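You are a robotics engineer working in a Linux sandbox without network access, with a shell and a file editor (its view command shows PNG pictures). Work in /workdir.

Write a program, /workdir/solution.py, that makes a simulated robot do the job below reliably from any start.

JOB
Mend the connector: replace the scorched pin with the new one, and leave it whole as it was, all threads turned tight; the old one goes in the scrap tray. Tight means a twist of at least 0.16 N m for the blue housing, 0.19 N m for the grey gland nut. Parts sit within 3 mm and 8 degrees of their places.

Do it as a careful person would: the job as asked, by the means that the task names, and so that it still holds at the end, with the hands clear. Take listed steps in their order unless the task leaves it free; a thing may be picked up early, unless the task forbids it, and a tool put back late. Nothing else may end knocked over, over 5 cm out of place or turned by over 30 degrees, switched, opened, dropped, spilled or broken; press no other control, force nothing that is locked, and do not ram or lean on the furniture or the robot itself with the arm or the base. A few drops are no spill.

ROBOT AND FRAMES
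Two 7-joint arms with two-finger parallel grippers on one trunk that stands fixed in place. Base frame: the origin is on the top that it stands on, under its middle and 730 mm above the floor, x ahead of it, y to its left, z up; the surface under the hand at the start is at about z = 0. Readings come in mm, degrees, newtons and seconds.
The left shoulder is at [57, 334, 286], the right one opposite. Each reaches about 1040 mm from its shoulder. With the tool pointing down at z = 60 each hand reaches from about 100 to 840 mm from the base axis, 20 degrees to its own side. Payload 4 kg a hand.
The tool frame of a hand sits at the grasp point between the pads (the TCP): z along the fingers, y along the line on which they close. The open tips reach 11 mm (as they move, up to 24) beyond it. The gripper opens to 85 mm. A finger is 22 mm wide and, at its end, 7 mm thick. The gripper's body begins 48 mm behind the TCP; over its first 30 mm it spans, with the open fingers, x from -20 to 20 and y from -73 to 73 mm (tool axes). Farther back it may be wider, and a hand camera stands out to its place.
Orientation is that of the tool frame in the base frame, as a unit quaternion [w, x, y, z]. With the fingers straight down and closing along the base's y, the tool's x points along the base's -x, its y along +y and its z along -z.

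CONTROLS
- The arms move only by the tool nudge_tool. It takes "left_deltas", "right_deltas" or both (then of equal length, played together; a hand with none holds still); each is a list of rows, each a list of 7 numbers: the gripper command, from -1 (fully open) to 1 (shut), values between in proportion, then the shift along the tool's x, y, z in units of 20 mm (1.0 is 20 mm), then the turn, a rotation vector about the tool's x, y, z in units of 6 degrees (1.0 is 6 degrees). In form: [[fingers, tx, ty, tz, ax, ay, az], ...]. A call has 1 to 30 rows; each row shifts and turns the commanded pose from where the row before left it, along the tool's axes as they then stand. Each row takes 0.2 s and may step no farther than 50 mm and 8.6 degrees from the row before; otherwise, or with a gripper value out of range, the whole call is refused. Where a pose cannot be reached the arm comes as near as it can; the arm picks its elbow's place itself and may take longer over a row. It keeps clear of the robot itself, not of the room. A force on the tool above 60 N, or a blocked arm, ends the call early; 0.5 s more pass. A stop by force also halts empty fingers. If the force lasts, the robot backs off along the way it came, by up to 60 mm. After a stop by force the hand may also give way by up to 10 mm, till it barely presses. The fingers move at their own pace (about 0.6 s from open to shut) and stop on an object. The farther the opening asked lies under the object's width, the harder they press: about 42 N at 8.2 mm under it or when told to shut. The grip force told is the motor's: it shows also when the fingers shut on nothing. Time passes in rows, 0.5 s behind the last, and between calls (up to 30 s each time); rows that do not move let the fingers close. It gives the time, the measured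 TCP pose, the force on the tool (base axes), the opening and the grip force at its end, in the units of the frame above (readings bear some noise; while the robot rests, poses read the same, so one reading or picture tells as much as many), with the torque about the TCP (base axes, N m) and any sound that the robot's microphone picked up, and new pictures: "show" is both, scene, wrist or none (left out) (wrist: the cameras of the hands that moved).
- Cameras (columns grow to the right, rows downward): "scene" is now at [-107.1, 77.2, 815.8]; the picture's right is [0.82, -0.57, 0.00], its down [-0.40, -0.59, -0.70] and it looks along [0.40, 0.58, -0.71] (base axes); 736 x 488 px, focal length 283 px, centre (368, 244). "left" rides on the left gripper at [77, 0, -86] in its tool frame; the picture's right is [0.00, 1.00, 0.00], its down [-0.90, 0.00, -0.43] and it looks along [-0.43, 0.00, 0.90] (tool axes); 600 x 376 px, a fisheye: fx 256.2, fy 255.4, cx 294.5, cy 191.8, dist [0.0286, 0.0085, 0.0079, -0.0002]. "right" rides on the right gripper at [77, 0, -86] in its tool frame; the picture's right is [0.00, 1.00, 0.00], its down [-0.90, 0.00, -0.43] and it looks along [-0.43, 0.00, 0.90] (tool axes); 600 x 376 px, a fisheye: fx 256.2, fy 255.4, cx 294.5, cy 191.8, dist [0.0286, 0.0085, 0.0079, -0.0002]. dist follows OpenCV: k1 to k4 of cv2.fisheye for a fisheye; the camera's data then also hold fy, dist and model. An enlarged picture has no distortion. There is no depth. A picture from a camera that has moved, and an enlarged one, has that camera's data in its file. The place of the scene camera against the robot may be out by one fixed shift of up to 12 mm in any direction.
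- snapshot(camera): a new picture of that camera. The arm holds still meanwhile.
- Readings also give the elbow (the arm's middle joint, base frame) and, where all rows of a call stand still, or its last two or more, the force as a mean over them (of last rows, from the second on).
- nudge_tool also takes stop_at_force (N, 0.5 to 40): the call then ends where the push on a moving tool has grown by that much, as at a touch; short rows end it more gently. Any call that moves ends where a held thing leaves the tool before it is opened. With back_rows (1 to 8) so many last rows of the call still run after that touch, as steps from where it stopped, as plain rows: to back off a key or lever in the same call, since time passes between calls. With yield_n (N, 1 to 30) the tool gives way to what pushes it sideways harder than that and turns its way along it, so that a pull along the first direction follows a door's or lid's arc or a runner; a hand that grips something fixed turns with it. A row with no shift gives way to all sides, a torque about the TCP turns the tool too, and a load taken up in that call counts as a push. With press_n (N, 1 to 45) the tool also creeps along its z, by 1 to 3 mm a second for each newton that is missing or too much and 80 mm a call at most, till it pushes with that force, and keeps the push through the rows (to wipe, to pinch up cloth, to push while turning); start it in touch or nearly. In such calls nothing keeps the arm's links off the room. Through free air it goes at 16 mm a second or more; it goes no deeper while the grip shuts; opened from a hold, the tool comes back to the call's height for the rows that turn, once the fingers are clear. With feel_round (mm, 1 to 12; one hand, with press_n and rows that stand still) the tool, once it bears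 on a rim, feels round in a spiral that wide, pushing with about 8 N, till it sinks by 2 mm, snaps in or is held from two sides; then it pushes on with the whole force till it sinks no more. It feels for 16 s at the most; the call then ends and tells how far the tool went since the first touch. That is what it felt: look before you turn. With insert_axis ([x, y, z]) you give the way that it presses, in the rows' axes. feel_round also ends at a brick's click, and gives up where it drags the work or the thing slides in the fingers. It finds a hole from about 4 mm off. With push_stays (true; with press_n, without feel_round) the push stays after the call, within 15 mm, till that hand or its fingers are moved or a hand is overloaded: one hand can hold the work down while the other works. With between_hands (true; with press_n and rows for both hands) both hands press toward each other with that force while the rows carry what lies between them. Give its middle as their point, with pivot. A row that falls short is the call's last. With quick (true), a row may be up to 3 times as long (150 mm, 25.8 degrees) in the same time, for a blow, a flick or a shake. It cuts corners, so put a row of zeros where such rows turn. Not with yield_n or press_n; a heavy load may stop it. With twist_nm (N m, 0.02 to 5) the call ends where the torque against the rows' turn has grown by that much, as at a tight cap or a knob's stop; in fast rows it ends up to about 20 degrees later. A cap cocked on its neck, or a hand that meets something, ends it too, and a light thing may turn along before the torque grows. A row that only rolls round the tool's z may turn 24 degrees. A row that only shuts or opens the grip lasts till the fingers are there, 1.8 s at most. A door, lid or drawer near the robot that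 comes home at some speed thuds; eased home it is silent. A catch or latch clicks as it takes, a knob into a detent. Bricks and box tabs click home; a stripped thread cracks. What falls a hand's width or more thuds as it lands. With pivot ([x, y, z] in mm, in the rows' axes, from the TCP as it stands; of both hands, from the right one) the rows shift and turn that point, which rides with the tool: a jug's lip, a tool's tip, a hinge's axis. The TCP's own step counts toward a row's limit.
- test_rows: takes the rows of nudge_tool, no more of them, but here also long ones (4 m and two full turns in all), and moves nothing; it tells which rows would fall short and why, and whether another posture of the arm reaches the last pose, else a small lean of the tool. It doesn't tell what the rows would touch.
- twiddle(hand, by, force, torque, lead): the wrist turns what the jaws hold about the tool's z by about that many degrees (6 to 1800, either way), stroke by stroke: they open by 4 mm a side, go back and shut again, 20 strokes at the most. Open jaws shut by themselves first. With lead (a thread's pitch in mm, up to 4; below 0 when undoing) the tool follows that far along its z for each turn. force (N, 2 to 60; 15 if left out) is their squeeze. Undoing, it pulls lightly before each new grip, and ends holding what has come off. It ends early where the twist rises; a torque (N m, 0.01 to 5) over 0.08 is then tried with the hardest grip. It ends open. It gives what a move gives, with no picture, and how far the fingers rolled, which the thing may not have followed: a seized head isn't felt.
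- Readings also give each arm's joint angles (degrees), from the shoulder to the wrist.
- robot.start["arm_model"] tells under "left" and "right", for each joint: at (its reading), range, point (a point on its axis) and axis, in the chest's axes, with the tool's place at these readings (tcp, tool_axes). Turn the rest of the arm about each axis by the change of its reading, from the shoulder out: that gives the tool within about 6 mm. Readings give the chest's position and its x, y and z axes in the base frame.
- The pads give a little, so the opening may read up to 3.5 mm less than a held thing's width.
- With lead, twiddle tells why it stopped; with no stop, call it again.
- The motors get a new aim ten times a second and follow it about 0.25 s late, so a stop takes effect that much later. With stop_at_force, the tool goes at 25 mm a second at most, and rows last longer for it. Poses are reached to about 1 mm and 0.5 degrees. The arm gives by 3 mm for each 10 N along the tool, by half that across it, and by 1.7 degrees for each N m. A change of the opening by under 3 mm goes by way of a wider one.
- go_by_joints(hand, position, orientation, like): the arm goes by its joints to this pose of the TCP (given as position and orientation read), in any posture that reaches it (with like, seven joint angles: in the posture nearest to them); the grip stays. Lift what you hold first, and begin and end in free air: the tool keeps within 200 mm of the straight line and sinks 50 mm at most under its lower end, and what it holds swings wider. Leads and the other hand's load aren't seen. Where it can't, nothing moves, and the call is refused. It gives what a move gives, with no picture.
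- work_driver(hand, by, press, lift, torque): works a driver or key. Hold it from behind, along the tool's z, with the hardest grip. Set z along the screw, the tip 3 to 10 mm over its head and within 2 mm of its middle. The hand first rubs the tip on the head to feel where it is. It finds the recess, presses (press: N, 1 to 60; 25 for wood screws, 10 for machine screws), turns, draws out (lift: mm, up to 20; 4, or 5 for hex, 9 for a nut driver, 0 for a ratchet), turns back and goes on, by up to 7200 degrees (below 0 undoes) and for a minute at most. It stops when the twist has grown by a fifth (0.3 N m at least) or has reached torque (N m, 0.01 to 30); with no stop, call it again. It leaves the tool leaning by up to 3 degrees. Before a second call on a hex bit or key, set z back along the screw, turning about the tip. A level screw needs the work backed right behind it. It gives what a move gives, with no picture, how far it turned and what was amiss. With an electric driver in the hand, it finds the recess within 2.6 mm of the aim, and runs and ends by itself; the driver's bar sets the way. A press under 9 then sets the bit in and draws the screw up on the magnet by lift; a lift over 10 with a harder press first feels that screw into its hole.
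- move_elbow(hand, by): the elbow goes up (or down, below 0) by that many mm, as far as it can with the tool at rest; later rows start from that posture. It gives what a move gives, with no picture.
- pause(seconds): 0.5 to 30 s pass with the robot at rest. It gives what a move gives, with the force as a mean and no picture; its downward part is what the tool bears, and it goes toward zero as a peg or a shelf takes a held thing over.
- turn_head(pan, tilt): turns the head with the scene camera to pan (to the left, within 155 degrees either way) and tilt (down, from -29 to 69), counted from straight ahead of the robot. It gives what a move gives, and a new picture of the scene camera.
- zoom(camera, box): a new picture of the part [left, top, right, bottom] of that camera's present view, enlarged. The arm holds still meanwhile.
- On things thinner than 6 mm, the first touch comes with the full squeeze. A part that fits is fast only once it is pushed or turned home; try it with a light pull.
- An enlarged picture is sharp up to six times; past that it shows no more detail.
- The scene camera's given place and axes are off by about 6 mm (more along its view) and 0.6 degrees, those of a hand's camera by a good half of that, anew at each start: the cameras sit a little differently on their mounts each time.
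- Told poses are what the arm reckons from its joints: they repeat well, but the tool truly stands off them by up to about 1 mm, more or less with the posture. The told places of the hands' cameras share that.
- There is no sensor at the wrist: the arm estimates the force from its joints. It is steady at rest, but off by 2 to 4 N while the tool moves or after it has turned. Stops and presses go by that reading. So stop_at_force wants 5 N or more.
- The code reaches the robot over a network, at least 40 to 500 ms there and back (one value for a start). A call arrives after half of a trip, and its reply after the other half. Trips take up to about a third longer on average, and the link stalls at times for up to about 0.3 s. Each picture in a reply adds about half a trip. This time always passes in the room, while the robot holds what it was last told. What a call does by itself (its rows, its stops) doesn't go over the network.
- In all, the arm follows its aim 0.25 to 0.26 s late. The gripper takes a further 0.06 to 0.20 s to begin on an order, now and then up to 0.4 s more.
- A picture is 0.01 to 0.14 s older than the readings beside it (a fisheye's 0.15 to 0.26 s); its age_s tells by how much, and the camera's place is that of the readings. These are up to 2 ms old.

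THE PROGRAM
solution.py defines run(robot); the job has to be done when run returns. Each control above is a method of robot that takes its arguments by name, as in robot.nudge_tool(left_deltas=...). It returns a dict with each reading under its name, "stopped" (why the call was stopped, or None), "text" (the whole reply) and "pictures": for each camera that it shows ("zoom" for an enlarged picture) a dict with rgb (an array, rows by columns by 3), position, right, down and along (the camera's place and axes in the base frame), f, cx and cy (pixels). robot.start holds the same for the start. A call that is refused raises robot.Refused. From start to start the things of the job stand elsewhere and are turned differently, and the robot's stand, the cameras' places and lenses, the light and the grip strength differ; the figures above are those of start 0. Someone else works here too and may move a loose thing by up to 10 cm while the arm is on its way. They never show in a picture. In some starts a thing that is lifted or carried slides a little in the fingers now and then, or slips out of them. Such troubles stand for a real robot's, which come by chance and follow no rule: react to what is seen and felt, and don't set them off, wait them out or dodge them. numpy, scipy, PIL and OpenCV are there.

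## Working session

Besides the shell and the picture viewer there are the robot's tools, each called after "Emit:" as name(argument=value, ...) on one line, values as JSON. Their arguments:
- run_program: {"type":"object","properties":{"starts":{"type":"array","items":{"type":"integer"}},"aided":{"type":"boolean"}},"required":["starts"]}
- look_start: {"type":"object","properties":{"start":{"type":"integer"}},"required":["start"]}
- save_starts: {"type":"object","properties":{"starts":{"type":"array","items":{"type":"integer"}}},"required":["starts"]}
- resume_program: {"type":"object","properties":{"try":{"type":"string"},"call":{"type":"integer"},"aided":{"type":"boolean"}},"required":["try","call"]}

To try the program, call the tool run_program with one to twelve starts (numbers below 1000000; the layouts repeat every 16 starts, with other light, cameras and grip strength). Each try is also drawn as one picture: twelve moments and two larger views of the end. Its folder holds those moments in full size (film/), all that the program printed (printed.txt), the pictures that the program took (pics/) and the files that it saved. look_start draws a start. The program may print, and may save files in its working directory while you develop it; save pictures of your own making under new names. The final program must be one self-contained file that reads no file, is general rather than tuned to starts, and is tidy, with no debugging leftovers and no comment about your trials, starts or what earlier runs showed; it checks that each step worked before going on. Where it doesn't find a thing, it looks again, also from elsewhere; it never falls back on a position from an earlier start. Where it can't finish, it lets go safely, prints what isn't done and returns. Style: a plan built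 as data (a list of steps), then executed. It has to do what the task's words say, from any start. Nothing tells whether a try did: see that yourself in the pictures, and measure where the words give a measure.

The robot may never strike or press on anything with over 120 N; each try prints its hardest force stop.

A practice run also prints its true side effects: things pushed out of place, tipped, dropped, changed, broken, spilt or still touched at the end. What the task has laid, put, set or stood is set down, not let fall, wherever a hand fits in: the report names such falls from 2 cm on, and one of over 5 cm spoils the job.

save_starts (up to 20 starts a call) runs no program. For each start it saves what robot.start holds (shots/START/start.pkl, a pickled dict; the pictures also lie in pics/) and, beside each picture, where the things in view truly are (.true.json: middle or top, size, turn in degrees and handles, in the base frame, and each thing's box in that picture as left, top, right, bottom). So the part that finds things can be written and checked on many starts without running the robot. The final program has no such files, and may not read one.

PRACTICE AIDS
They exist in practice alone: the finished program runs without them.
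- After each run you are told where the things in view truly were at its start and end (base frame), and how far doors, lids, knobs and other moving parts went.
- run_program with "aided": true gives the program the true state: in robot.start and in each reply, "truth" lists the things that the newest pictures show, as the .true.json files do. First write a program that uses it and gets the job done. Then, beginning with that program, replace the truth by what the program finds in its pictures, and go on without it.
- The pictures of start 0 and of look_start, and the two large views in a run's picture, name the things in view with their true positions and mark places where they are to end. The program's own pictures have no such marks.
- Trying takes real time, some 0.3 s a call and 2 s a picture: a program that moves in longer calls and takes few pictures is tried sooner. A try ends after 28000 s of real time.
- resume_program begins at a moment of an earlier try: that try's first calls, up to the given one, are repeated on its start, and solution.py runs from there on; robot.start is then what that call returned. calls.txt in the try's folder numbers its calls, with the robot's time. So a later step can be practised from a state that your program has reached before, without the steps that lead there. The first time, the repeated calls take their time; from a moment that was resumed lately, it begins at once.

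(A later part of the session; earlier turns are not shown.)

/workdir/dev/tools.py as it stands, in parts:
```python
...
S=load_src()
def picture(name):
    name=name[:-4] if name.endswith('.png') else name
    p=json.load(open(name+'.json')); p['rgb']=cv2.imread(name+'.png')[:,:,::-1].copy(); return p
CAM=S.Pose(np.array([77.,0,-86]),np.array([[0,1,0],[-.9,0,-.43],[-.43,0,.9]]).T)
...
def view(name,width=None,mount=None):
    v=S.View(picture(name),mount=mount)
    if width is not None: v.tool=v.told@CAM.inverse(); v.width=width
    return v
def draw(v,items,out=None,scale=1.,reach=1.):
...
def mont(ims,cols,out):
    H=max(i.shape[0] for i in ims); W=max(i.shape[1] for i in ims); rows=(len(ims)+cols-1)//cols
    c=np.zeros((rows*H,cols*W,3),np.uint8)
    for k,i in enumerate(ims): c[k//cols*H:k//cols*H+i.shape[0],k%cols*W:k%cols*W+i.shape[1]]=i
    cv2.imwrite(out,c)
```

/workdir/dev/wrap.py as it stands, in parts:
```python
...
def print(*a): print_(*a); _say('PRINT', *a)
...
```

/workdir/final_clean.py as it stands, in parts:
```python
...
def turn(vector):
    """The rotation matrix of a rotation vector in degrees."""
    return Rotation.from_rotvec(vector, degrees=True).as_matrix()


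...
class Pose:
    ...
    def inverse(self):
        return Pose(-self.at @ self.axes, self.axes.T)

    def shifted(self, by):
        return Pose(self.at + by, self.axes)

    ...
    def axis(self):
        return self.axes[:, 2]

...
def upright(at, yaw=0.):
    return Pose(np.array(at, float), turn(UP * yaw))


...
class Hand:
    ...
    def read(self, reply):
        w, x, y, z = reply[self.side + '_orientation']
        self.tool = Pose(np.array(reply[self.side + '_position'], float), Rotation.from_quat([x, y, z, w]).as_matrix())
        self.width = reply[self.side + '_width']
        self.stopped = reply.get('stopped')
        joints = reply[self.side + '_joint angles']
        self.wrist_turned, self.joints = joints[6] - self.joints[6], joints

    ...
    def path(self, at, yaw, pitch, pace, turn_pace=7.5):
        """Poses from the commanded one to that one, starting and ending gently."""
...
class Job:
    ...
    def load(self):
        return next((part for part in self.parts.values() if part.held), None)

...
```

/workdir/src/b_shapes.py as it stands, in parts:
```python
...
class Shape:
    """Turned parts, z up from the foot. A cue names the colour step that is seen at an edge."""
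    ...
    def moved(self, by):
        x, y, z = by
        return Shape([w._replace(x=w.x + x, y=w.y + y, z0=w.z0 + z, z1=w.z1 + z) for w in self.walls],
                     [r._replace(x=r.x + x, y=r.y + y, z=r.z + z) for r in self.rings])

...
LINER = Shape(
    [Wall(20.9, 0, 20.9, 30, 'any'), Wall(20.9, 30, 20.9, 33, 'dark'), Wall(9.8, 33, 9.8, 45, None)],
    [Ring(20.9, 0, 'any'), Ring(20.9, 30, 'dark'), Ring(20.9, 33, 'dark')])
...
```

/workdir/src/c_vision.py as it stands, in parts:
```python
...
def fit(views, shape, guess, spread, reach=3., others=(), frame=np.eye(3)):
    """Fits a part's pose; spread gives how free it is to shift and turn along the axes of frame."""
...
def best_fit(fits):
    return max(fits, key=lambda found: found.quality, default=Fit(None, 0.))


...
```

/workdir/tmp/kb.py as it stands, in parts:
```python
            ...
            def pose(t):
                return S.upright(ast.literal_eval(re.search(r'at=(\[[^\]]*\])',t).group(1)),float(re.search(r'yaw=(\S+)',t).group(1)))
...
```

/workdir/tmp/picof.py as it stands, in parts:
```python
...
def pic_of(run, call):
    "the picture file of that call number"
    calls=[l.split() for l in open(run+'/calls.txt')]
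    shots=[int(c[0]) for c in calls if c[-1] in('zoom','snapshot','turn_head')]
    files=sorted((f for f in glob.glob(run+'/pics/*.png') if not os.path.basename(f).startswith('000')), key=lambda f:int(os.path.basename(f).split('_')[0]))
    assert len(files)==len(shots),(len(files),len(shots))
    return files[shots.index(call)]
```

```bash
cd /workdir && cat > tmp/a76.py <<'E'
import sys; sys.path.insert(0,'dev')
from tools import *
np.set_printoptions(precision=1,suppress=True)
mount=S.Pose(np.array([.16,.06,-5.69]),S.turn([-.06,0,0]))
st=picture('runs/048_start76/pics/000_left')
import re
# bracket from start
tool0=None
D='runs/048_start76/pics/'
log=open('runs/049_start76/log.txt').read()
# bracket estimate: use CAM
v=view(D+'076_zoom',62,mount)
f=S.fit([v],S.LINER,S.upright([399.6,547.3,82],35),[3,3,.4,1.5,1.5,0],3.)
print('seated',f.pose.at,f.quality,f.pose.lean)
held=S.Pose(np.array([0,0,28.4]),np.diag([-1.,1,-1]))
ims=[]
for n in '082 086 092 095 099 103 107 110 115'.split():
    v=view(D+n+'_zoom',40.8,mount)
    f=S.fit([v],S.LINER,v.tool@held,[3,.7,4,.5,4,0],3.,(),v.tool.axes)
    held=v.tool.inverse()@f.pose
    print(n,'tool',v.tool.at,'foot',f.pose.at,'held',held.at,'pitch %.1f'%np.degrees(np.arctan2(held.axis[0],-held.axis[2])),'q %.2f'%f.quality,'tool lean %.1f'%(180-v.tool.lean),'lean %.1f'%f.pose.lean)
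    if n in('082','092','103'): ims.append(draw(v,[(S.LINER,f.pose)],scale=1.3))
mont(ims,3,'tmp/a76.png')
E
python tmp/a76.py
```

```text
seated [399.7 546.9  81.4] 0.8926557898521423 0.159480250512693
082 tool [400.3 546.6 148.3] foot [401.3 547.4 123.9] held [ 1.3 -0.1 24.4] pitch 1.3 q 0.71 tool lean 0.0 lean 1.2
086 tool [512.8 577.9 170.5] foot [513.5 578.9 146.2] held [ 1.2 -0.1 24.3] pitch 1.5 q 0.75 tool lean 0.5 lean 1.5
092 tool [512.6 578.3  36.4] foot [513.1 578.9  11.9] held [ 1.2 -0.1 24.5] pitch 1.1 q 0.77 tool lean 1.0 lean 2.1
095 tool [514.5 579.3  52.1] foot [515.  579.9  27.6] held [ 1.2 -0.  24.5] pitch 1.0 q 0.80 tool lean 1.1 lean 2.0
099 tool [414.8 665.  157.8] foot [414.8 665.2 132.8] held [ 0.5  0.  25. ] pitch 0.9 q 0.80 tool lean 1.6 lean 2.4
103 tool [414.8 664.7  36.9] foot [414.8 664.9  12.2] held [ 0.5 -0.  24.7] pitch 1.3 q 0.78 tool lean 1.4 lean 2.8
107 tool [415.  665.5  52.8] foot [415.  665.8  27.9] held [ 0.5 -0.1 24.9] pitch 1.1 q 0.73 tool lean 1.5 lean 2.6
110 tool [556.  600.2 157.8] foot [555.8 600.5 132.8] held [ 0.4 -0.1 25.1] pitch 0.9 q 0.79 tool lean 1.5 lean 2.4
115 tool [556.1 600.7  36.8] foot [556.  600.9  11.3] held [ 0.5 -0.1 25.5] pitch -1.4 q 0.90 tool lean 1.4 lean 0.0
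```

View /workdir/tmp/a76.png

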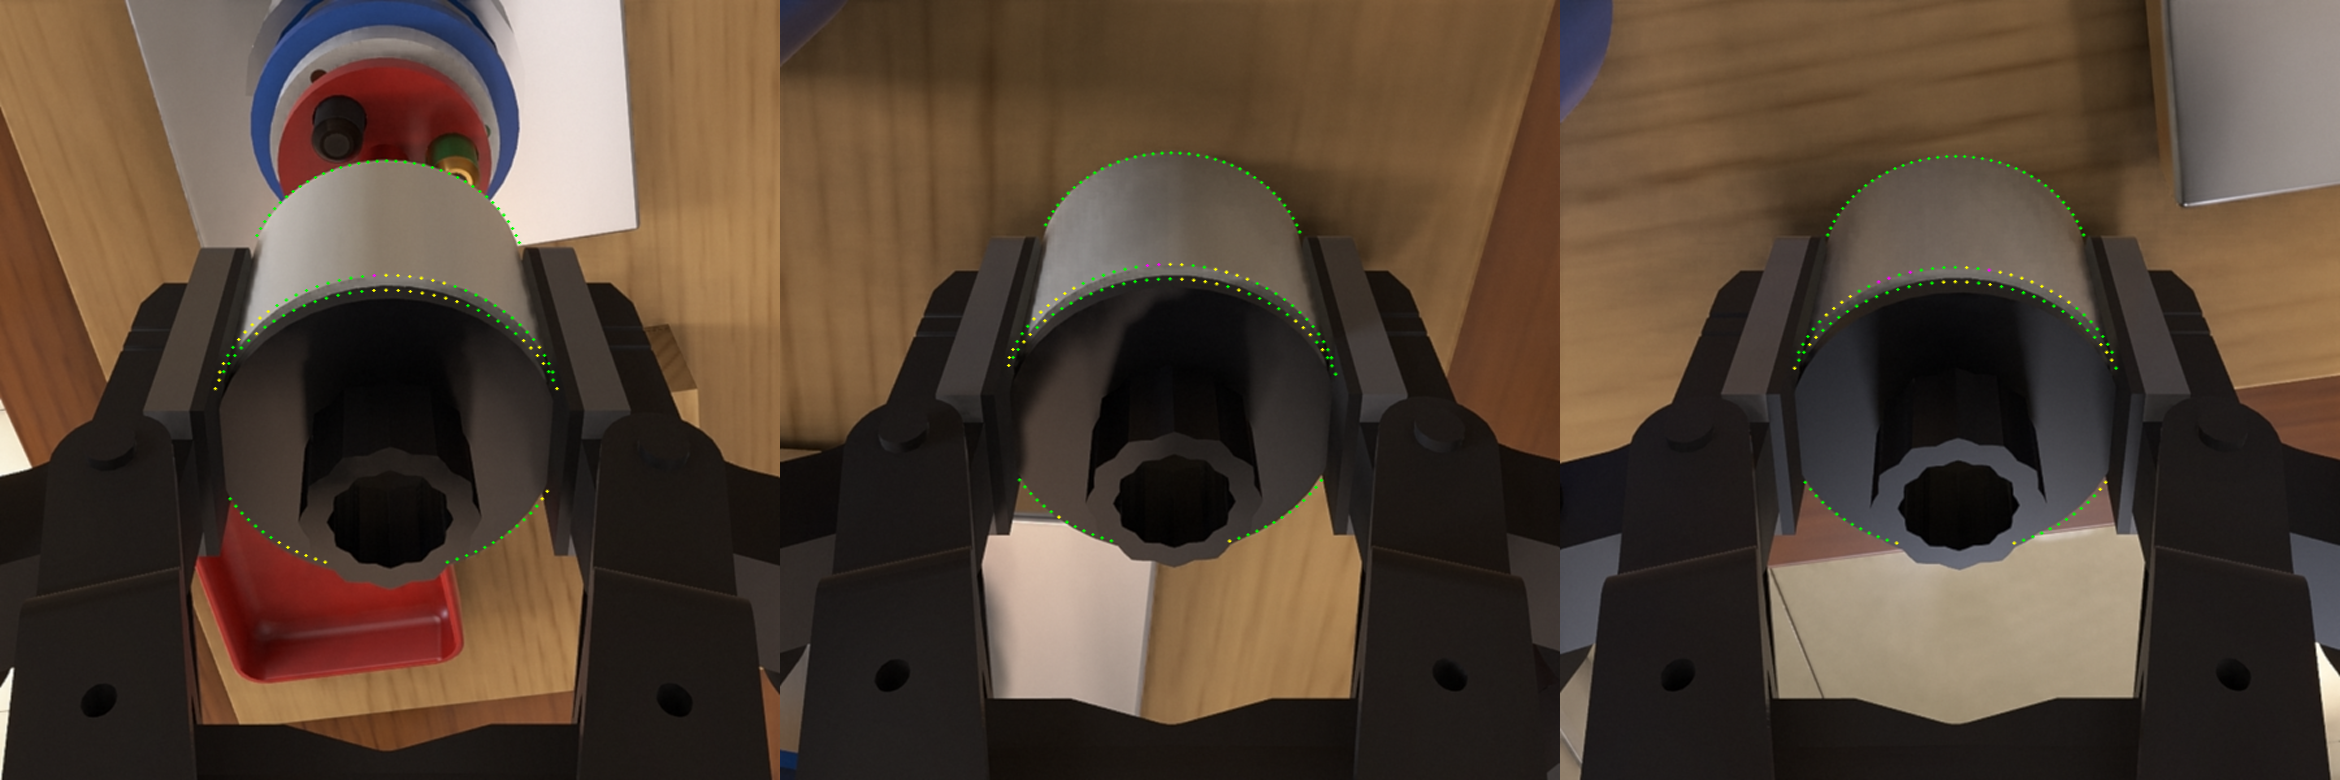

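```bash
cd /workdir && ls runs/049_start76/pics | grep zoom.png | sed -n 12,18p; cat > tmp/b76.py <<'E'
import sys; sys.path.insert(0,'dev')
from tools import *
np.set_printoptions(precision=1,suppress=True)
mount=S.Pose(np.array([.16,.06,-5.69]),S.turn([-.06,0,0]))
ims=[]
import glob
good=sorted(glob.glob('runs/049_start76/pics/*_zoom.png'))[13:16]
for n in [good[1],'runs/048_start76/pics/086_zoom',good[2],'runs/048_start76/pics/092_zoom']:
    v=view(n,40.8,mount)
    held=S.Pose(np.array([0,0,28.4]),np.diag([-1.,1,-1]))
    f=S.fit([v],S.LINER,v.tool@held,[3,.7,4,.5,4,0],3.,(),v.tool.axes)
    h=v.tool.inverse()@f.pose
    print(n,'tool',v.tool.at,'foot',f.pose.at,'held',h.at,'pitch %.1f'%np.degrees(np.arctan2(h.axis[0],-h.axis[2])),'q %.2f'%f.quality)
    v.picture['rgb']=(255*(v.picture['rgb']/255.)**.6).astype(np.uint8)
    ims.append(draw(v,[(S.LINER,v.tool@S.Pose(np.array([-.3,0,28.4]),np.diag([-1.,1,-1])))],scale=2)[150:1000,250:950])
mont(ims,2,'tmp/a76.png')
E
python tmp/b76.py
```

```text
072_zoom.png
076_zoom.png
082_zoom.png
086_zoom.png
092_zoom.png
095_zoom.png
100_zoom.png
runs/049_start76/pics/086_zoom.png tool [515.2 574.4 169. ] foot [515.1 574.3 140.8] held [-0.1  0.  28.2] pitch 0.1 q 0.92
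runs/048_start76/pics/086_zoom tool [512.8 577.9 170.5] foot [513.5 578.7 145.9] held [ 1.1  0.  24.6] pitch 1.3 q 0.75
runs/049_start76/pics/092_zoom.png tool [515.4 574.7  36.5] foot [515.3 574.6   8.3] held [-0.1  0.  28.2] pitch 0.0 q 0.93
runs/048_start76/pics/092_zoom tool [512.6 578.3  36.4] foot [513.1 578.8  11.7] held [ 1.2 -0.  24.7] pitch 0.9 q 0.78
```

View /workdir/tmp/a76.png

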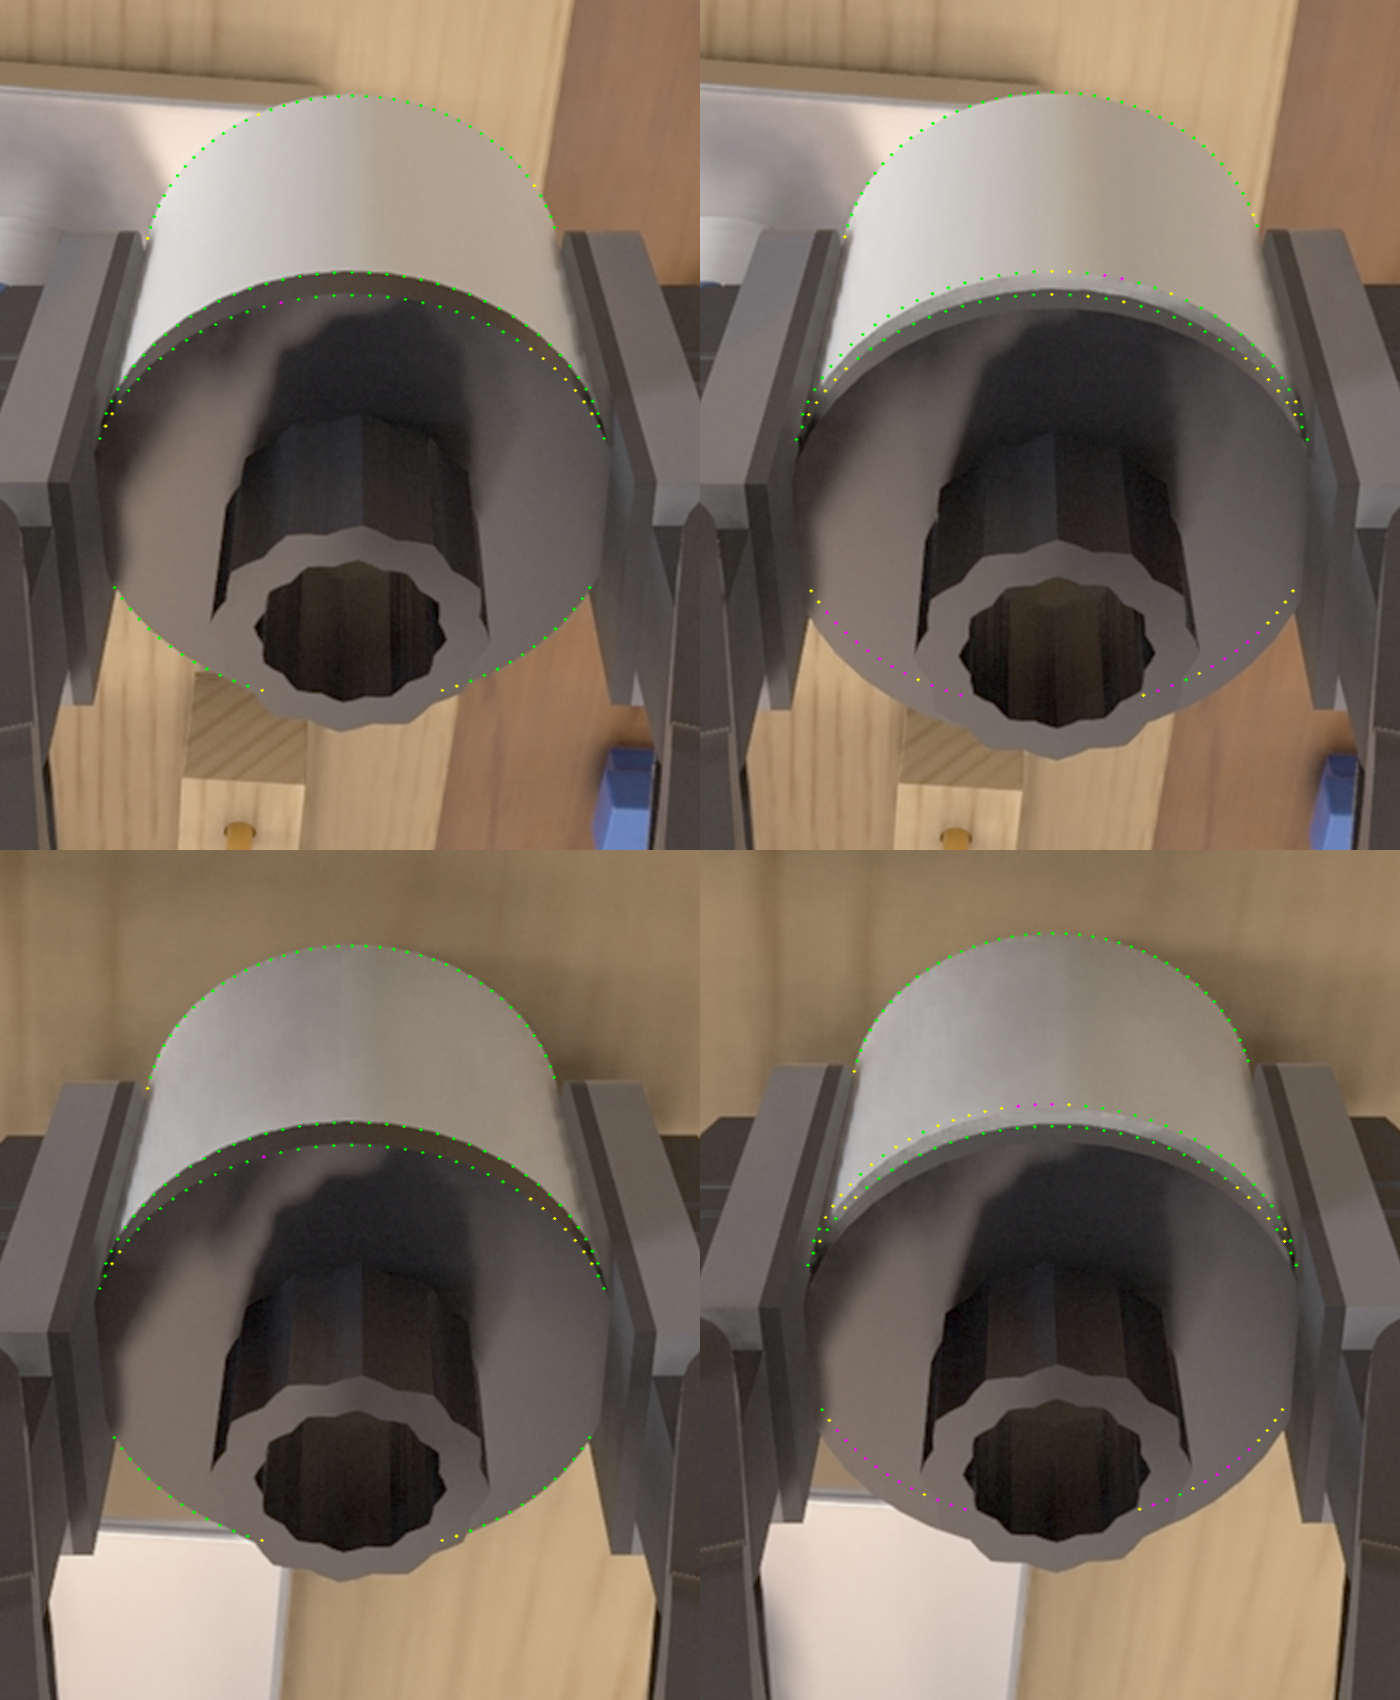

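```bash
cd /workdir && cat tmp/picof.py; ls -d runs/*/ | sed 's/_start.*//' | uniq -c | tail -30 | tr '\n' ' '; for d in runs/0[2-4]*; do if [ -f $d/log.txt ] && [ -d $d/pics ]; then echo -n "$(basename $d) "; fi; done; echo; grep -h -A3 "look<check_hold" runs/0[2-4]*/log.txt | grep "fit LINER" | sed 's/.*q=\([0-9.]*\).*hand=\[\(.*\)\]/\1 \2/' | awk -F'[ ,]+' '{printf "%.0f\n",$4}' | sort -n | uniq -c | tr '\n' ';'
```

```text
import sys,re,glob,os
def pic_of(run, call):
    "the picture file of that call number"
    calls=[l.split() for l in open(run+'/calls.txt')]
    shots=[int(c[0]) for c in calls if c[-1] in('zoom','snapshot','turn_head')]
    files=sorted((f for f in glob.glob(run+'/pics/*.png') if not os.path.basename(f).startswith('000')), key=lambda f:int(os.path.basename(f).split('_')[0]))
    assert len(files)==len(shots),(len(files),len(shots))
    return files[shots.index(call)]
      6 runs/020       1 runs/021       1 runs/022       1 runs/023       4 runs/024      12 runs/025       4 runs/026       4 runs/027       4 runs/028       4 runs/029       4 runs/030       4 runs/031       4 runs/032       6 runs/033      12 runs/034       1 runs/035       4 runs/036       4 runs/037       6 runs/038       5 runs/039      12 runs/040       4 runs/041       1 runs/042       8 runs/043      12 runs/044       1 runs/045       1 runs/046       1 runs/047      12 runs/048       1 runs/049 020_start0 020_start13 020_start14 020_start18 020_start19 020_start9 022_start18 023_start18 024_start0 024_start13 024_start14 024_start9 025_start16 025_start17 025_start20 025_start21 025_start22 025_start23 025_start24 025_start25 025_start26 025_start27 025_start28 025_start29 026_start1 026_start2 026_start3 026_start4 027_start1 027_start2 027_start3 027_start4 028_start5 028_start6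 028_start7 028_start8 029_start1 029_start2 029_start3 029_start4 030_start5 030_start6 030_start7 030_start8 031_start10 031_start5 031_start8 031_start9 032_start10 032_start11 032_start12 032_start9 033_start0 033_start1 033_start13 033_start14 033_start2 033_start3 034_start30 034_start31 034_start32 034_start33 034_start34 034_start35 034_start36 034_start37 034_start38 034_start39 034_start40 034_start41 035_start37 036_start12 036_start2 036_start37 036_start7 037_start2 037_start4 037_start7 037_start9 038_start1 038_start10 038_start13 038_start15 038_start5 038_start6 039_start1 039_start11 039_start14 039_start3 039_start8 040_start42 040_start43 040_start44 040_start45 040_start46 040_start47 040_start48 040_start49 040_start50 040_start51 040_start52 040_start53 041_start43 041_start45 041_start49 041_start53 042_start43 043_start0 043_start1 043_start2 043_start3 043_start4 043_start5 043_start6 043_start7 045_start56 049_start76 
      3 25;      6 26;     24 27;    264 28;    229 29;     21 30;      2 31;      7 32;      3 33;      3 34;      6 38;      3 39;      6 41;      3 42;      9 43;      6 44;      3 46;
```

```bash
cd /workdir && cat > tmp/clampset.py <<'E'
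import sys,re,glob,pickle; sys.path[:0]=['dev','tmp']
from tools import *
from picof import pic_of
sets=[]
for d in sorted(glob.glob('runs/0[2-4]*')):
    if not os.path.exists(d+'/log.txt') or int(d[5:8])<25 or int(d[5:8]) in (42,45): continue
    L=open(d+'/log.txt').read().split('\n')
    mount=None; cur=None; last=None
    for i,l in enumerate(L):
        m=re.match(r'\s+CAL (\[.*?\]) (\[.*?\])',l)
        if m: mount=(eval(m[1]),eval(m[2]))
        m=re.match(r'\s+fit LINER x\d+ q=\S+ at=(\[.*?\])',l)
        if m: last=eval(m[1])
        m=re.match(r'#\d+ fingers<close_on<grasp<.* p=(\[.*?\]).* w=([\d.]+)',l)
        if m:
            cur=None
            if 39<float(m[2])<43 and last: cur=dict(run=d,mount=mount,z=eval(m[1])[2]-last[2],pics=[]); sets.append(cur)
        if 'let_go' in l or 'grasp_fallen' in l: cur=None
        m=re.match(r'#(\d+) look<check_hold',l)
        if m and cur is not None:
            try: cur['pics'].append(pic_of(d,int(m[1])))
            except Exception as e: pass
sets=[s for s in sets if s['pics']]
sets.append(dict(run='048_76',mount=([.16,.06,-5.69],[-.06,0,0]),z=28.4,pics=[f'runs/048_start76/pics/{n}_zoom.png' for n in '082 086 092 095 099 103 107 110 115'.split()]))
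pickle.dump(sets,open('tmp/clampset.pkl','wb')); print(len(sets),sum(len(s['pics']) for s in sets))
E
python tmp/clampset.py
cat > tmp/clampeval.py <<'E'
import sys,pickle; sys.path[:0]=['dev','tmp']
from tools import *
from multiprocessing import Pool
W,R=S.Wall,S.Ring
TUBE=S.Shape([W(20.9,0,20.9,30,'any')],[R(20.9,0,'any')])
CLAMP=S.Shape([W(20.9,30,20.9,33,'dark'),W(9.8,33,9.8,45,None)],[R(20.9,30,'dark'),R(20.9,33,'dark')])
SH=[-2,-1.5,-1,-.5,0,.5,1,1.5,2]
def one(s):
    mount=S.Pose(np.array(s['mount'][0]),S.turn(s['mount'][1])); out=[]
    held=S.Pose(np.array([0,0,s['z']]),np.diag([-1.,1,-1]))
    for n in s['pics'][:3]:
        v=view(n,40.8,mount)
        qs=[S.fit([v],TUBE+CLAMP.moved([x,0,0]),v.tool@held,[1,.7,.3,.5,.3,0],3.,(),v.tool.axes).quality for x in SH]
        row=[]
        for x in (0,SH[int(np.argmax(qs))]):
            f=S.fit([v],TUBE+CLAMP.moved([x,0,0]),v.tool@held,[3,.7,4,.5,4,0],3.,(),v.tool.axes); h=v.tool.inverse()@f.pose
            row+=[x,f.quality,h.at[0],h.at[2]-s['z'],np.degrees(np.arctan2(h.axis[0],-h.axis[2]))]
        out.append((n,qs,row))
    return out
if __name__=='__main__':
    sets=pickle.load(open('tmp/clampset.pkl','rb'))
    with Pool(8) as p: res=p.map(one,sets)
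    pickle.dump(res,open('tmp/clampres.pkl','wb'))
    import collections
    print(collections.Counter(r[2][5] for o in res for r in o))
    for o in res:
        for n,qs,row in o:
            if abs(row[5])>=1 or abs(row[3])>1.5: print(n[5:17],n[-12:-9],' '.join('%.2f'%q for q in qs),'| q%.2f x%.1f dz%.1f p%.1f'%tuple(row[1:5]),'| s%.1f q%.2f x%.1f dz%.1f p%.1f'%tuple(row[5:]))
E
OMP_NUM_THREADS=1 python tmp/clampeval.py | head -120; nproc
```

```text
129 411
Counter({0.5: 198, 0: 115, 1: 39, -0.5: 29, -1: 3, 1.5: 3})
028_start8/p 445 0.50 0.66 0.87 0.86 0.67 0.53 0.47 0.60 0.56 | q0.79 x-1.2 dz2.9 p0.0 | s-1.0 q0.96 x-0.8 dz2.6 p-1.4
028_start8/p 448 0.48 0.65 0.83 0.81 0.67 0.56 0.54 0.59 0.54 | q0.76 x-1.2 dz3.0 p-0.0 | s-1.0 q0.92 x-0.8 dz2.6 p-1.5
028_start8/p 454 0.47 0.69 0.88 0.85 0.69 0.70 0.63 0.64 0.56 | q0.80 x-1.1 dz2.9 p-0.0 | s-1.0 q0.95 x-0.8 dz2.6 p-1.4
030_start6/p 263 0.53 0.61 0.58 0.38 0.91 0.93 0.94 0.68 0.69 | q0.92 x0.2 dz-0.7 p-0.5 | s1.0 q0.94 x-0.3 dz0.1 p0.9
031_start10/ 084 0.54 0.55 0.42 0.63 0.82 0.89 0.90 0.72 0.69 | q0.90 x0.9 dz-0.9 p-0.5 | s1.0 q0.91 x0.4 dz-0.2 p0.8
032_start11/ 217 0.54 0.56 0.56 0.68 0.87 0.89 0.90 0.68 0.69 | q0.90 x0.7 dz-0.8 p-0.5 | s1.0 q0.89 x0.1 dz0.0 p0.8
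033_start0/p 288 0.42 0.59 0.64 0.56 0.72 0.87 0.87 0.75 0.61 | q0.94 x0.5 dz0.2 p-1.3 | s1.0 q0.95 x-0.0 dz1.1 p-0.1
034_start30/ 194 0.55 0.60 0.51 0.67 0.90 0.96 0.96 0.70 0.62 | q0.96 x1.0 dz-0.9 p-0.4 | s1.0 q0.96 x0.5 dz-0.1 p1.0
034_start30/ 198 0.55 0.58 0.48 0.66 0.90 0.92 0.93 0.72 0.68 | q0.94 x0.9 dz-0.8 p-0.4 | s1.0 q0.92 x0.5 dz-0.1 p1.1
034_start30/ 206 0.54 0.58 0.47 0.65 0.87 0.93 0.95 0.74 0.65 | q0.94 x0.9 dz-0.9 p-0.3 | s1.0 q0.94 x0.4 dz-0.1 p1.1
034_start31/ 084 0.54 0.58 0.49 0.66 0.92 0.91 0.93 0.70 0.72 | q0.93 x0.7 dz-0.8 p-0.5 | s1.0 q0.93 x0.2 dz0.0 p0.9
034_start33/ 214 0.56 0.59 0.51 0.39 0.82 0.87 0.92 0.62 0.60 | q0.96 x0.9 dz-1.1 p-0.2 | s1.0 q0.93 x0.4 dz-0.4 p1.1
034_start34/ 203 0.57 0.62 0.64 0.43 0.84 0.88 0.92 0.67 0.70 | q0.94 x-0.4 dz-0.9 p-0.6 | s1.0 q0.89 x-0.8 dz-0.5 p0.8
034_start34/ 206 0.56 0.62 0.63 0.41 0.81 0.89 0.93 0.68 0.70 | q0.96 x-0.3 dz-1.1 p-0.7 | s1.0 q0.93 x-0.8 dz-0.4 p0.8
034_start34/ 219 0.58 0.65 0.64 0.43 0.86 0.88 0.91 0.73 0.84 | q0.96 x-0.3 dz-1.0 p-0.6 | s1.0 q0.95 x-0.7 dz-0.5 p0.8
034_start36/ 204 0.56 0.61 0.49 0.38 0.85 0.91 0.91 0.64 0.68 | q0.91 x-0.1 dz-1.0 p-0.3 | s1.0 q0.91 x-0.6 dz-0.2 p1.1
034_start36/ 215 0.56 0.59 0.49 0.37 0.84 0.92 0.94 0.70 0.80 | q0.93 x-0.2 dz-1.0 p-0.3 | s1.0 q0.93 x-0.7 dz-0.2 p1.1
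034_start39/ 206 0.55 0.60 0.52 0.39 0.90 0.90 0.92 0.65 0.69 | q0.92 x-0.2 dz-0.9 p-0.6 | s1.0 q0.91 x-0.8 dz-0.1 p0.8
034_start40/ 209 0.56 0.60 0.48 0.62 0.80 0.92 0.93 0.72 0.71 | q0.93 x0.7 dz-1.1 p-0.3 | s1.0 q0.92 x0.2 dz-0.3 p1.0
034_start40/ 218 0.57 0.63 0.44 0.63 0.84 0.92 0.92 0.68 0.69 | q0.95 x0.7 dz-1.1 p-0.3 | s1.0 q0.92 x0.1 dz-0.2 p1.1
036_start12/ 216 0.63 0.64 0.63 0.63 0.86 0.89 0.95 0.70 0.67 | q0.94 x1.0 dz-1.1 p-0.2 | s1.0 q0.95 x0.5 dz-0.3 p1.1
036_start12/ 220 0.59 0.60 0.59 0.62 0.85 0.86 0.89 0.71 0.43 | q0.94 x1.0 dz-1.1 p-0.2 | s1.0 q0.94 x0.5 dz-0.3 p1.1
036_start12/ 229 0.65 0.63 0.62 0.62 0.87 0.87 0.94 0.72 0.69 | q0.95 x1.1 dz-1.1 p-0.3 | s1.0 q0.95 x0.6 dz-0.3 p1.1
039_start11/ 231 0.55 0.57 0.45 0.68 0.91 0.94 0.95 0.73 0.70 | q0.91 x1.0 dz-0.5 p-0.6 | s1.0 q0.94 x0.5 dz0.4 p0.8
039_start14/ 119 0.58 0.61 0.46 0.63 0.90 0.92 0.92 0.66 0.59 | q0.94 x0.9 dz-0.9 p-0.3 | s1.0 q0.92 x0.4 dz-0.2 p1.0
039_start14/ 234 0.59 0.62 0.51 0.45 0.93 0.95 0.97 0.70 0.70 | q0.94 x0.8 dz-0.7 p-0.5 | s1.0 q0.95 x0.3 dz0.0 p0.8
039_start14/ 250 0.61 0.61 0.47 0.45 0.96 0.96 0.96 0.71 0.74 | q0.97 x0.8 dz-0.8 p-0.5 | s1.0 q0.94 x0.3 dz0.0 p0.8
040_start43/ 086 0.63 0.71 0.64 0.39 0.93 0.94 0.96 0.76 0.76 | q0.95 x-0.1 dz-0.9 p-0.6 | s1.0 q0.95 x-0.6 dz-0.1 p0.7
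040_start43/ 089 0.62 0.64 0.63 0.38 0.92 0.94 0.95 0.70 0.70 | q0.94 x-0.1 dz-0.9 p-0.6 | s1.0 q0.95 x-0.6 dz-0.1 p0.6
040_start43/ 096 0.69 0.72 0.61 0.39 0.93 0.95 0.96 0.72 0.71 | q0.95 x-0.2 dz-0.9 p-0.5 | s1.0 q0.96 x-0.7 dz-0.1 p0.7
040_start47/ 204 0.48 0.58 0.59 0.38 0.90 0.94 0.96 0.72 0.73 | q0.91 x0.5 dz-1.1 p-0.7 | s1.0 q0.95 x-0.0 dz-0.2 p0.7
040_start47/ 208 0.48 0.53 0.54 0.33 0.75 0.86 0.89 0.68 0.72 | q0.88 x0.5 dz-1.1 p-0.7 | s1.0 q0.89 x-0.1 dz-0.2 p0.8
040_start47/ 221 0.53 0.59 0.59 0.38 0.91 0.93 0.94 0.74 0.74 | q0.95 x0.5 dz-1.1 p-0.7 | s1.0 q0.94 x-0.0 dz-0.2 p0.7
040_start48/ 218 0.58 0.62 0.43 0.69 0.90 0.93 0.94 0.85 0.82 | q0.94 x-0.2 dz-0.9 p-0.2 | s1.0 q0.95 x-0.7 dz-0.1 p1.1
040_start49/ 203 0.55 0.58 0.55 0.39 0.83 0.91 0.93 0.66 0.66 | q0.94 x0.4 dz-1.1 p-0.4 | s1.0 q0.92 x-0.2 dz-0.3 p1.0
040_start49/ 207 0.53 0.57 0.52 0.38 0.87 0.92 0.92 0.66 0.68 | q0.94 x0.3 dz-1.1 p-0.4 | s1.0 q0.92 x-0.2 dz-0.2 p1.0
040_start49/ 220 0.51 0.58 0.57 0.38 0.80 0.91 0.94 0.78 0.74 | q0.94 x0.4 dz-1.2 p-0.4 | s1.0 q0.92 x-0.1 dz-0.3 p1.0
040_start50/ 209 0.36 0.57 0.57 0.41 0.77 0.83 0.87 0.61 0.61 | q0.93 x-1.0 dz-1.6 p-0.6 | s1.0 q0.91 x-1.5 dz-0.7 p0.8
040_start50/ 213 0.34 0.55 0.57 0.42 0.80 0.83 0.84 0.63 0.58 | q0.91 x-1.0 dz-1.5 p-0.5 | s1.0 q0.90 x-1.5 dz-0.8 p0.9
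040_start50/ 219 0.36 0.55 0.59 0.45 0.76 0.81 0.84 0.59 0.73 | q0.92 x-0.8 dz-1.8 p-0.5 | s1.0 q0.93 x-1.4 dz-0.9 p0.9
041_start53/ 214 0.55 0.60 0.43 0.64 0.83 0.85 0.91 0.81 0.56 | q0.94 x0.3 dz-1.1 p-0.1 | s1.0 q0.93 x-0.2 dz-0.3 p1.3
043_start0/p 109 0.58 0.60 0.46 0.67 0.89 0.91 0.91 0.67 0.68 | q0.91 x1.1 dz-0.5 p-0.5 | s1.0 q0.92 x0.6 dz0.1 p0.9
048_start76/ 082 0.55 0.58 0.58 0.66 0.68 0.65 0.66 0.81 0.74 | q0.71 x1.3 dz-4.0 p1.3 | s1.5 q0.90 x0.6 dz-2.4 p1.1
048_start76/ 086 0.55 0.53 0.59 0.65 0.69 0.59 0.68 0.80 0.62 | q0.75 x1.1 dz-3.8 p1.3 | s1.5 q0.92 x0.4 dz-2.1 p1.0
048_start76/ 092 0.50 0.60 0.45 0.63 0.72 0.63 0.57 0.77 0.75 | q0.78 x1.2 dz-3.7 p0.9 | s1.5 q0.93 x0.4 dz-2.0 p0.5
2
```

```bash
cd /workdir && cat > tmp/c76.py <<'E'
import sys; sys.path[:0]=['dev','tmp']
from tools import *
from clampeval import TUBE,CLAMP
np.set_printoptions(precision=1,suppress=True)
mount=S.Pose(np.array([.16,.06,-5.69]),S.turn([-.06,0,0]))
R=S.Ring
for n in ['049_start76/pics/082','049_start76/pics/086','049_start76/pics/092']+['048_start76/pics/'+x for x in '082 086 092 099 110 115 122 129 138 149 164'.split()]:
    v=view('runs/'+n+'_zoom',40.8,mount)
    held=S.Pose(np.array([0,0,28.4]),np.diag([-1.,1,-1]))
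    o=[]
    for sh,ot in ((TUBE,CLAMP),(CLAMP,TUBE)):
        f=S.best_fit(S.fit([v],sh,v.tool@held.shifted([x,0,z]),[3,.7,4,.1,.1,0],3.,[(ot,v.tool@held)],v.tool.axes) for x,z in ((0,0),(-1.5,0),(0,-3)))
        o+=[(v.tool.inverse()@f.pose).at,'q %.2f'%f.quality]
    print(n,v.tool.at[2].round(1),*o)
E
python tmp/c76.py; python - <<'E'
from PIL import Image
import numpy as np
ims=[Image.open(f'/workdir/runs/048_start76/pics/{n}_zoom.png').convert('RGB') for n in ('076','082','122','175','177')]
print([i.size for i in ims])
im=Image.new('RGB',(1800,1200))
for k,i in enumerate(ims):
    a=(255*(np.asarray(i)/255.)**.6).astype(np.uint8); im.paste(Image.fromarray(a).resize((600,600)),(k%3*600,k//3*600))
im.save('/workdir/tmp/a76.png')
E
```

```text
049_start76/pics/082 147.6 [-0.4 -0.  29. ] q 0.95 [-0.1 -0.  28.2] q 0.89
049_start76/pics/086 169.0 [-0.  0. 28.] q 0.98 [-0.1 -0.  28.2] q 0.90
049_start76/pics/092 36.5 [-0.2 -0.  28.4] q 1.00 [-0.1  0.  28.1] q 0.91
048_start76/pics/082 148.3 [-0.6 -0.1 28.8] q 0.97 [ 0.4 -0.2 25.2] q 0.83
048_start76/pics/086 170.5 [-0.5 -0.1 28.5] q 1.00 [ 0.1  0.  25.5] q 0.85
048_start76/pics/092 36.4 [-0.3 -0.  28.1] q 1.00 [-0.5  0.1 25.9] q 0.84
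048_start76/pics/099 157.8 [-0.9 -0.  28.2] q 1.00 [-1.3 -0.  26.6] q 0.89
048_start76/pics/110 157.8 [-1.  -0.  28.4] q 0.98 [-1.3 -0.  26.6] q 0.84
048_start76/pics/115 36.8 [-1.  -0.  28.2] q 1.00 [-1.3  0.  26.5] q 0.91
048_start76/pics/122 125.1 [-0.7 -0.  27.7] q 1.00 [-1.4 -0.  26.6] q 0.91
048_start76/pics/129 52.3 [-1.  -0.  28.4] q 0.93 [-1.1  0.1 26.1] q 0.95
048_start76/pics/138 36.9 [-0.1 -0.1 26.4] q 0.68 [-1.2 -0.1 26.4] q 0.75
048_start76/pics/149 36.6 [-0.6 -0.  27.4] q 0.99 [-1.1 -0.1 26.3] q 0.77
048_start76/pics/164 52.1 [-1.1 -0.  28.6] q 0.99 [-1.3 -0.1 26.5] q 0.75
[(600, 600), (600, 600), (600, 600), (600, 600), (600, 600)]
```

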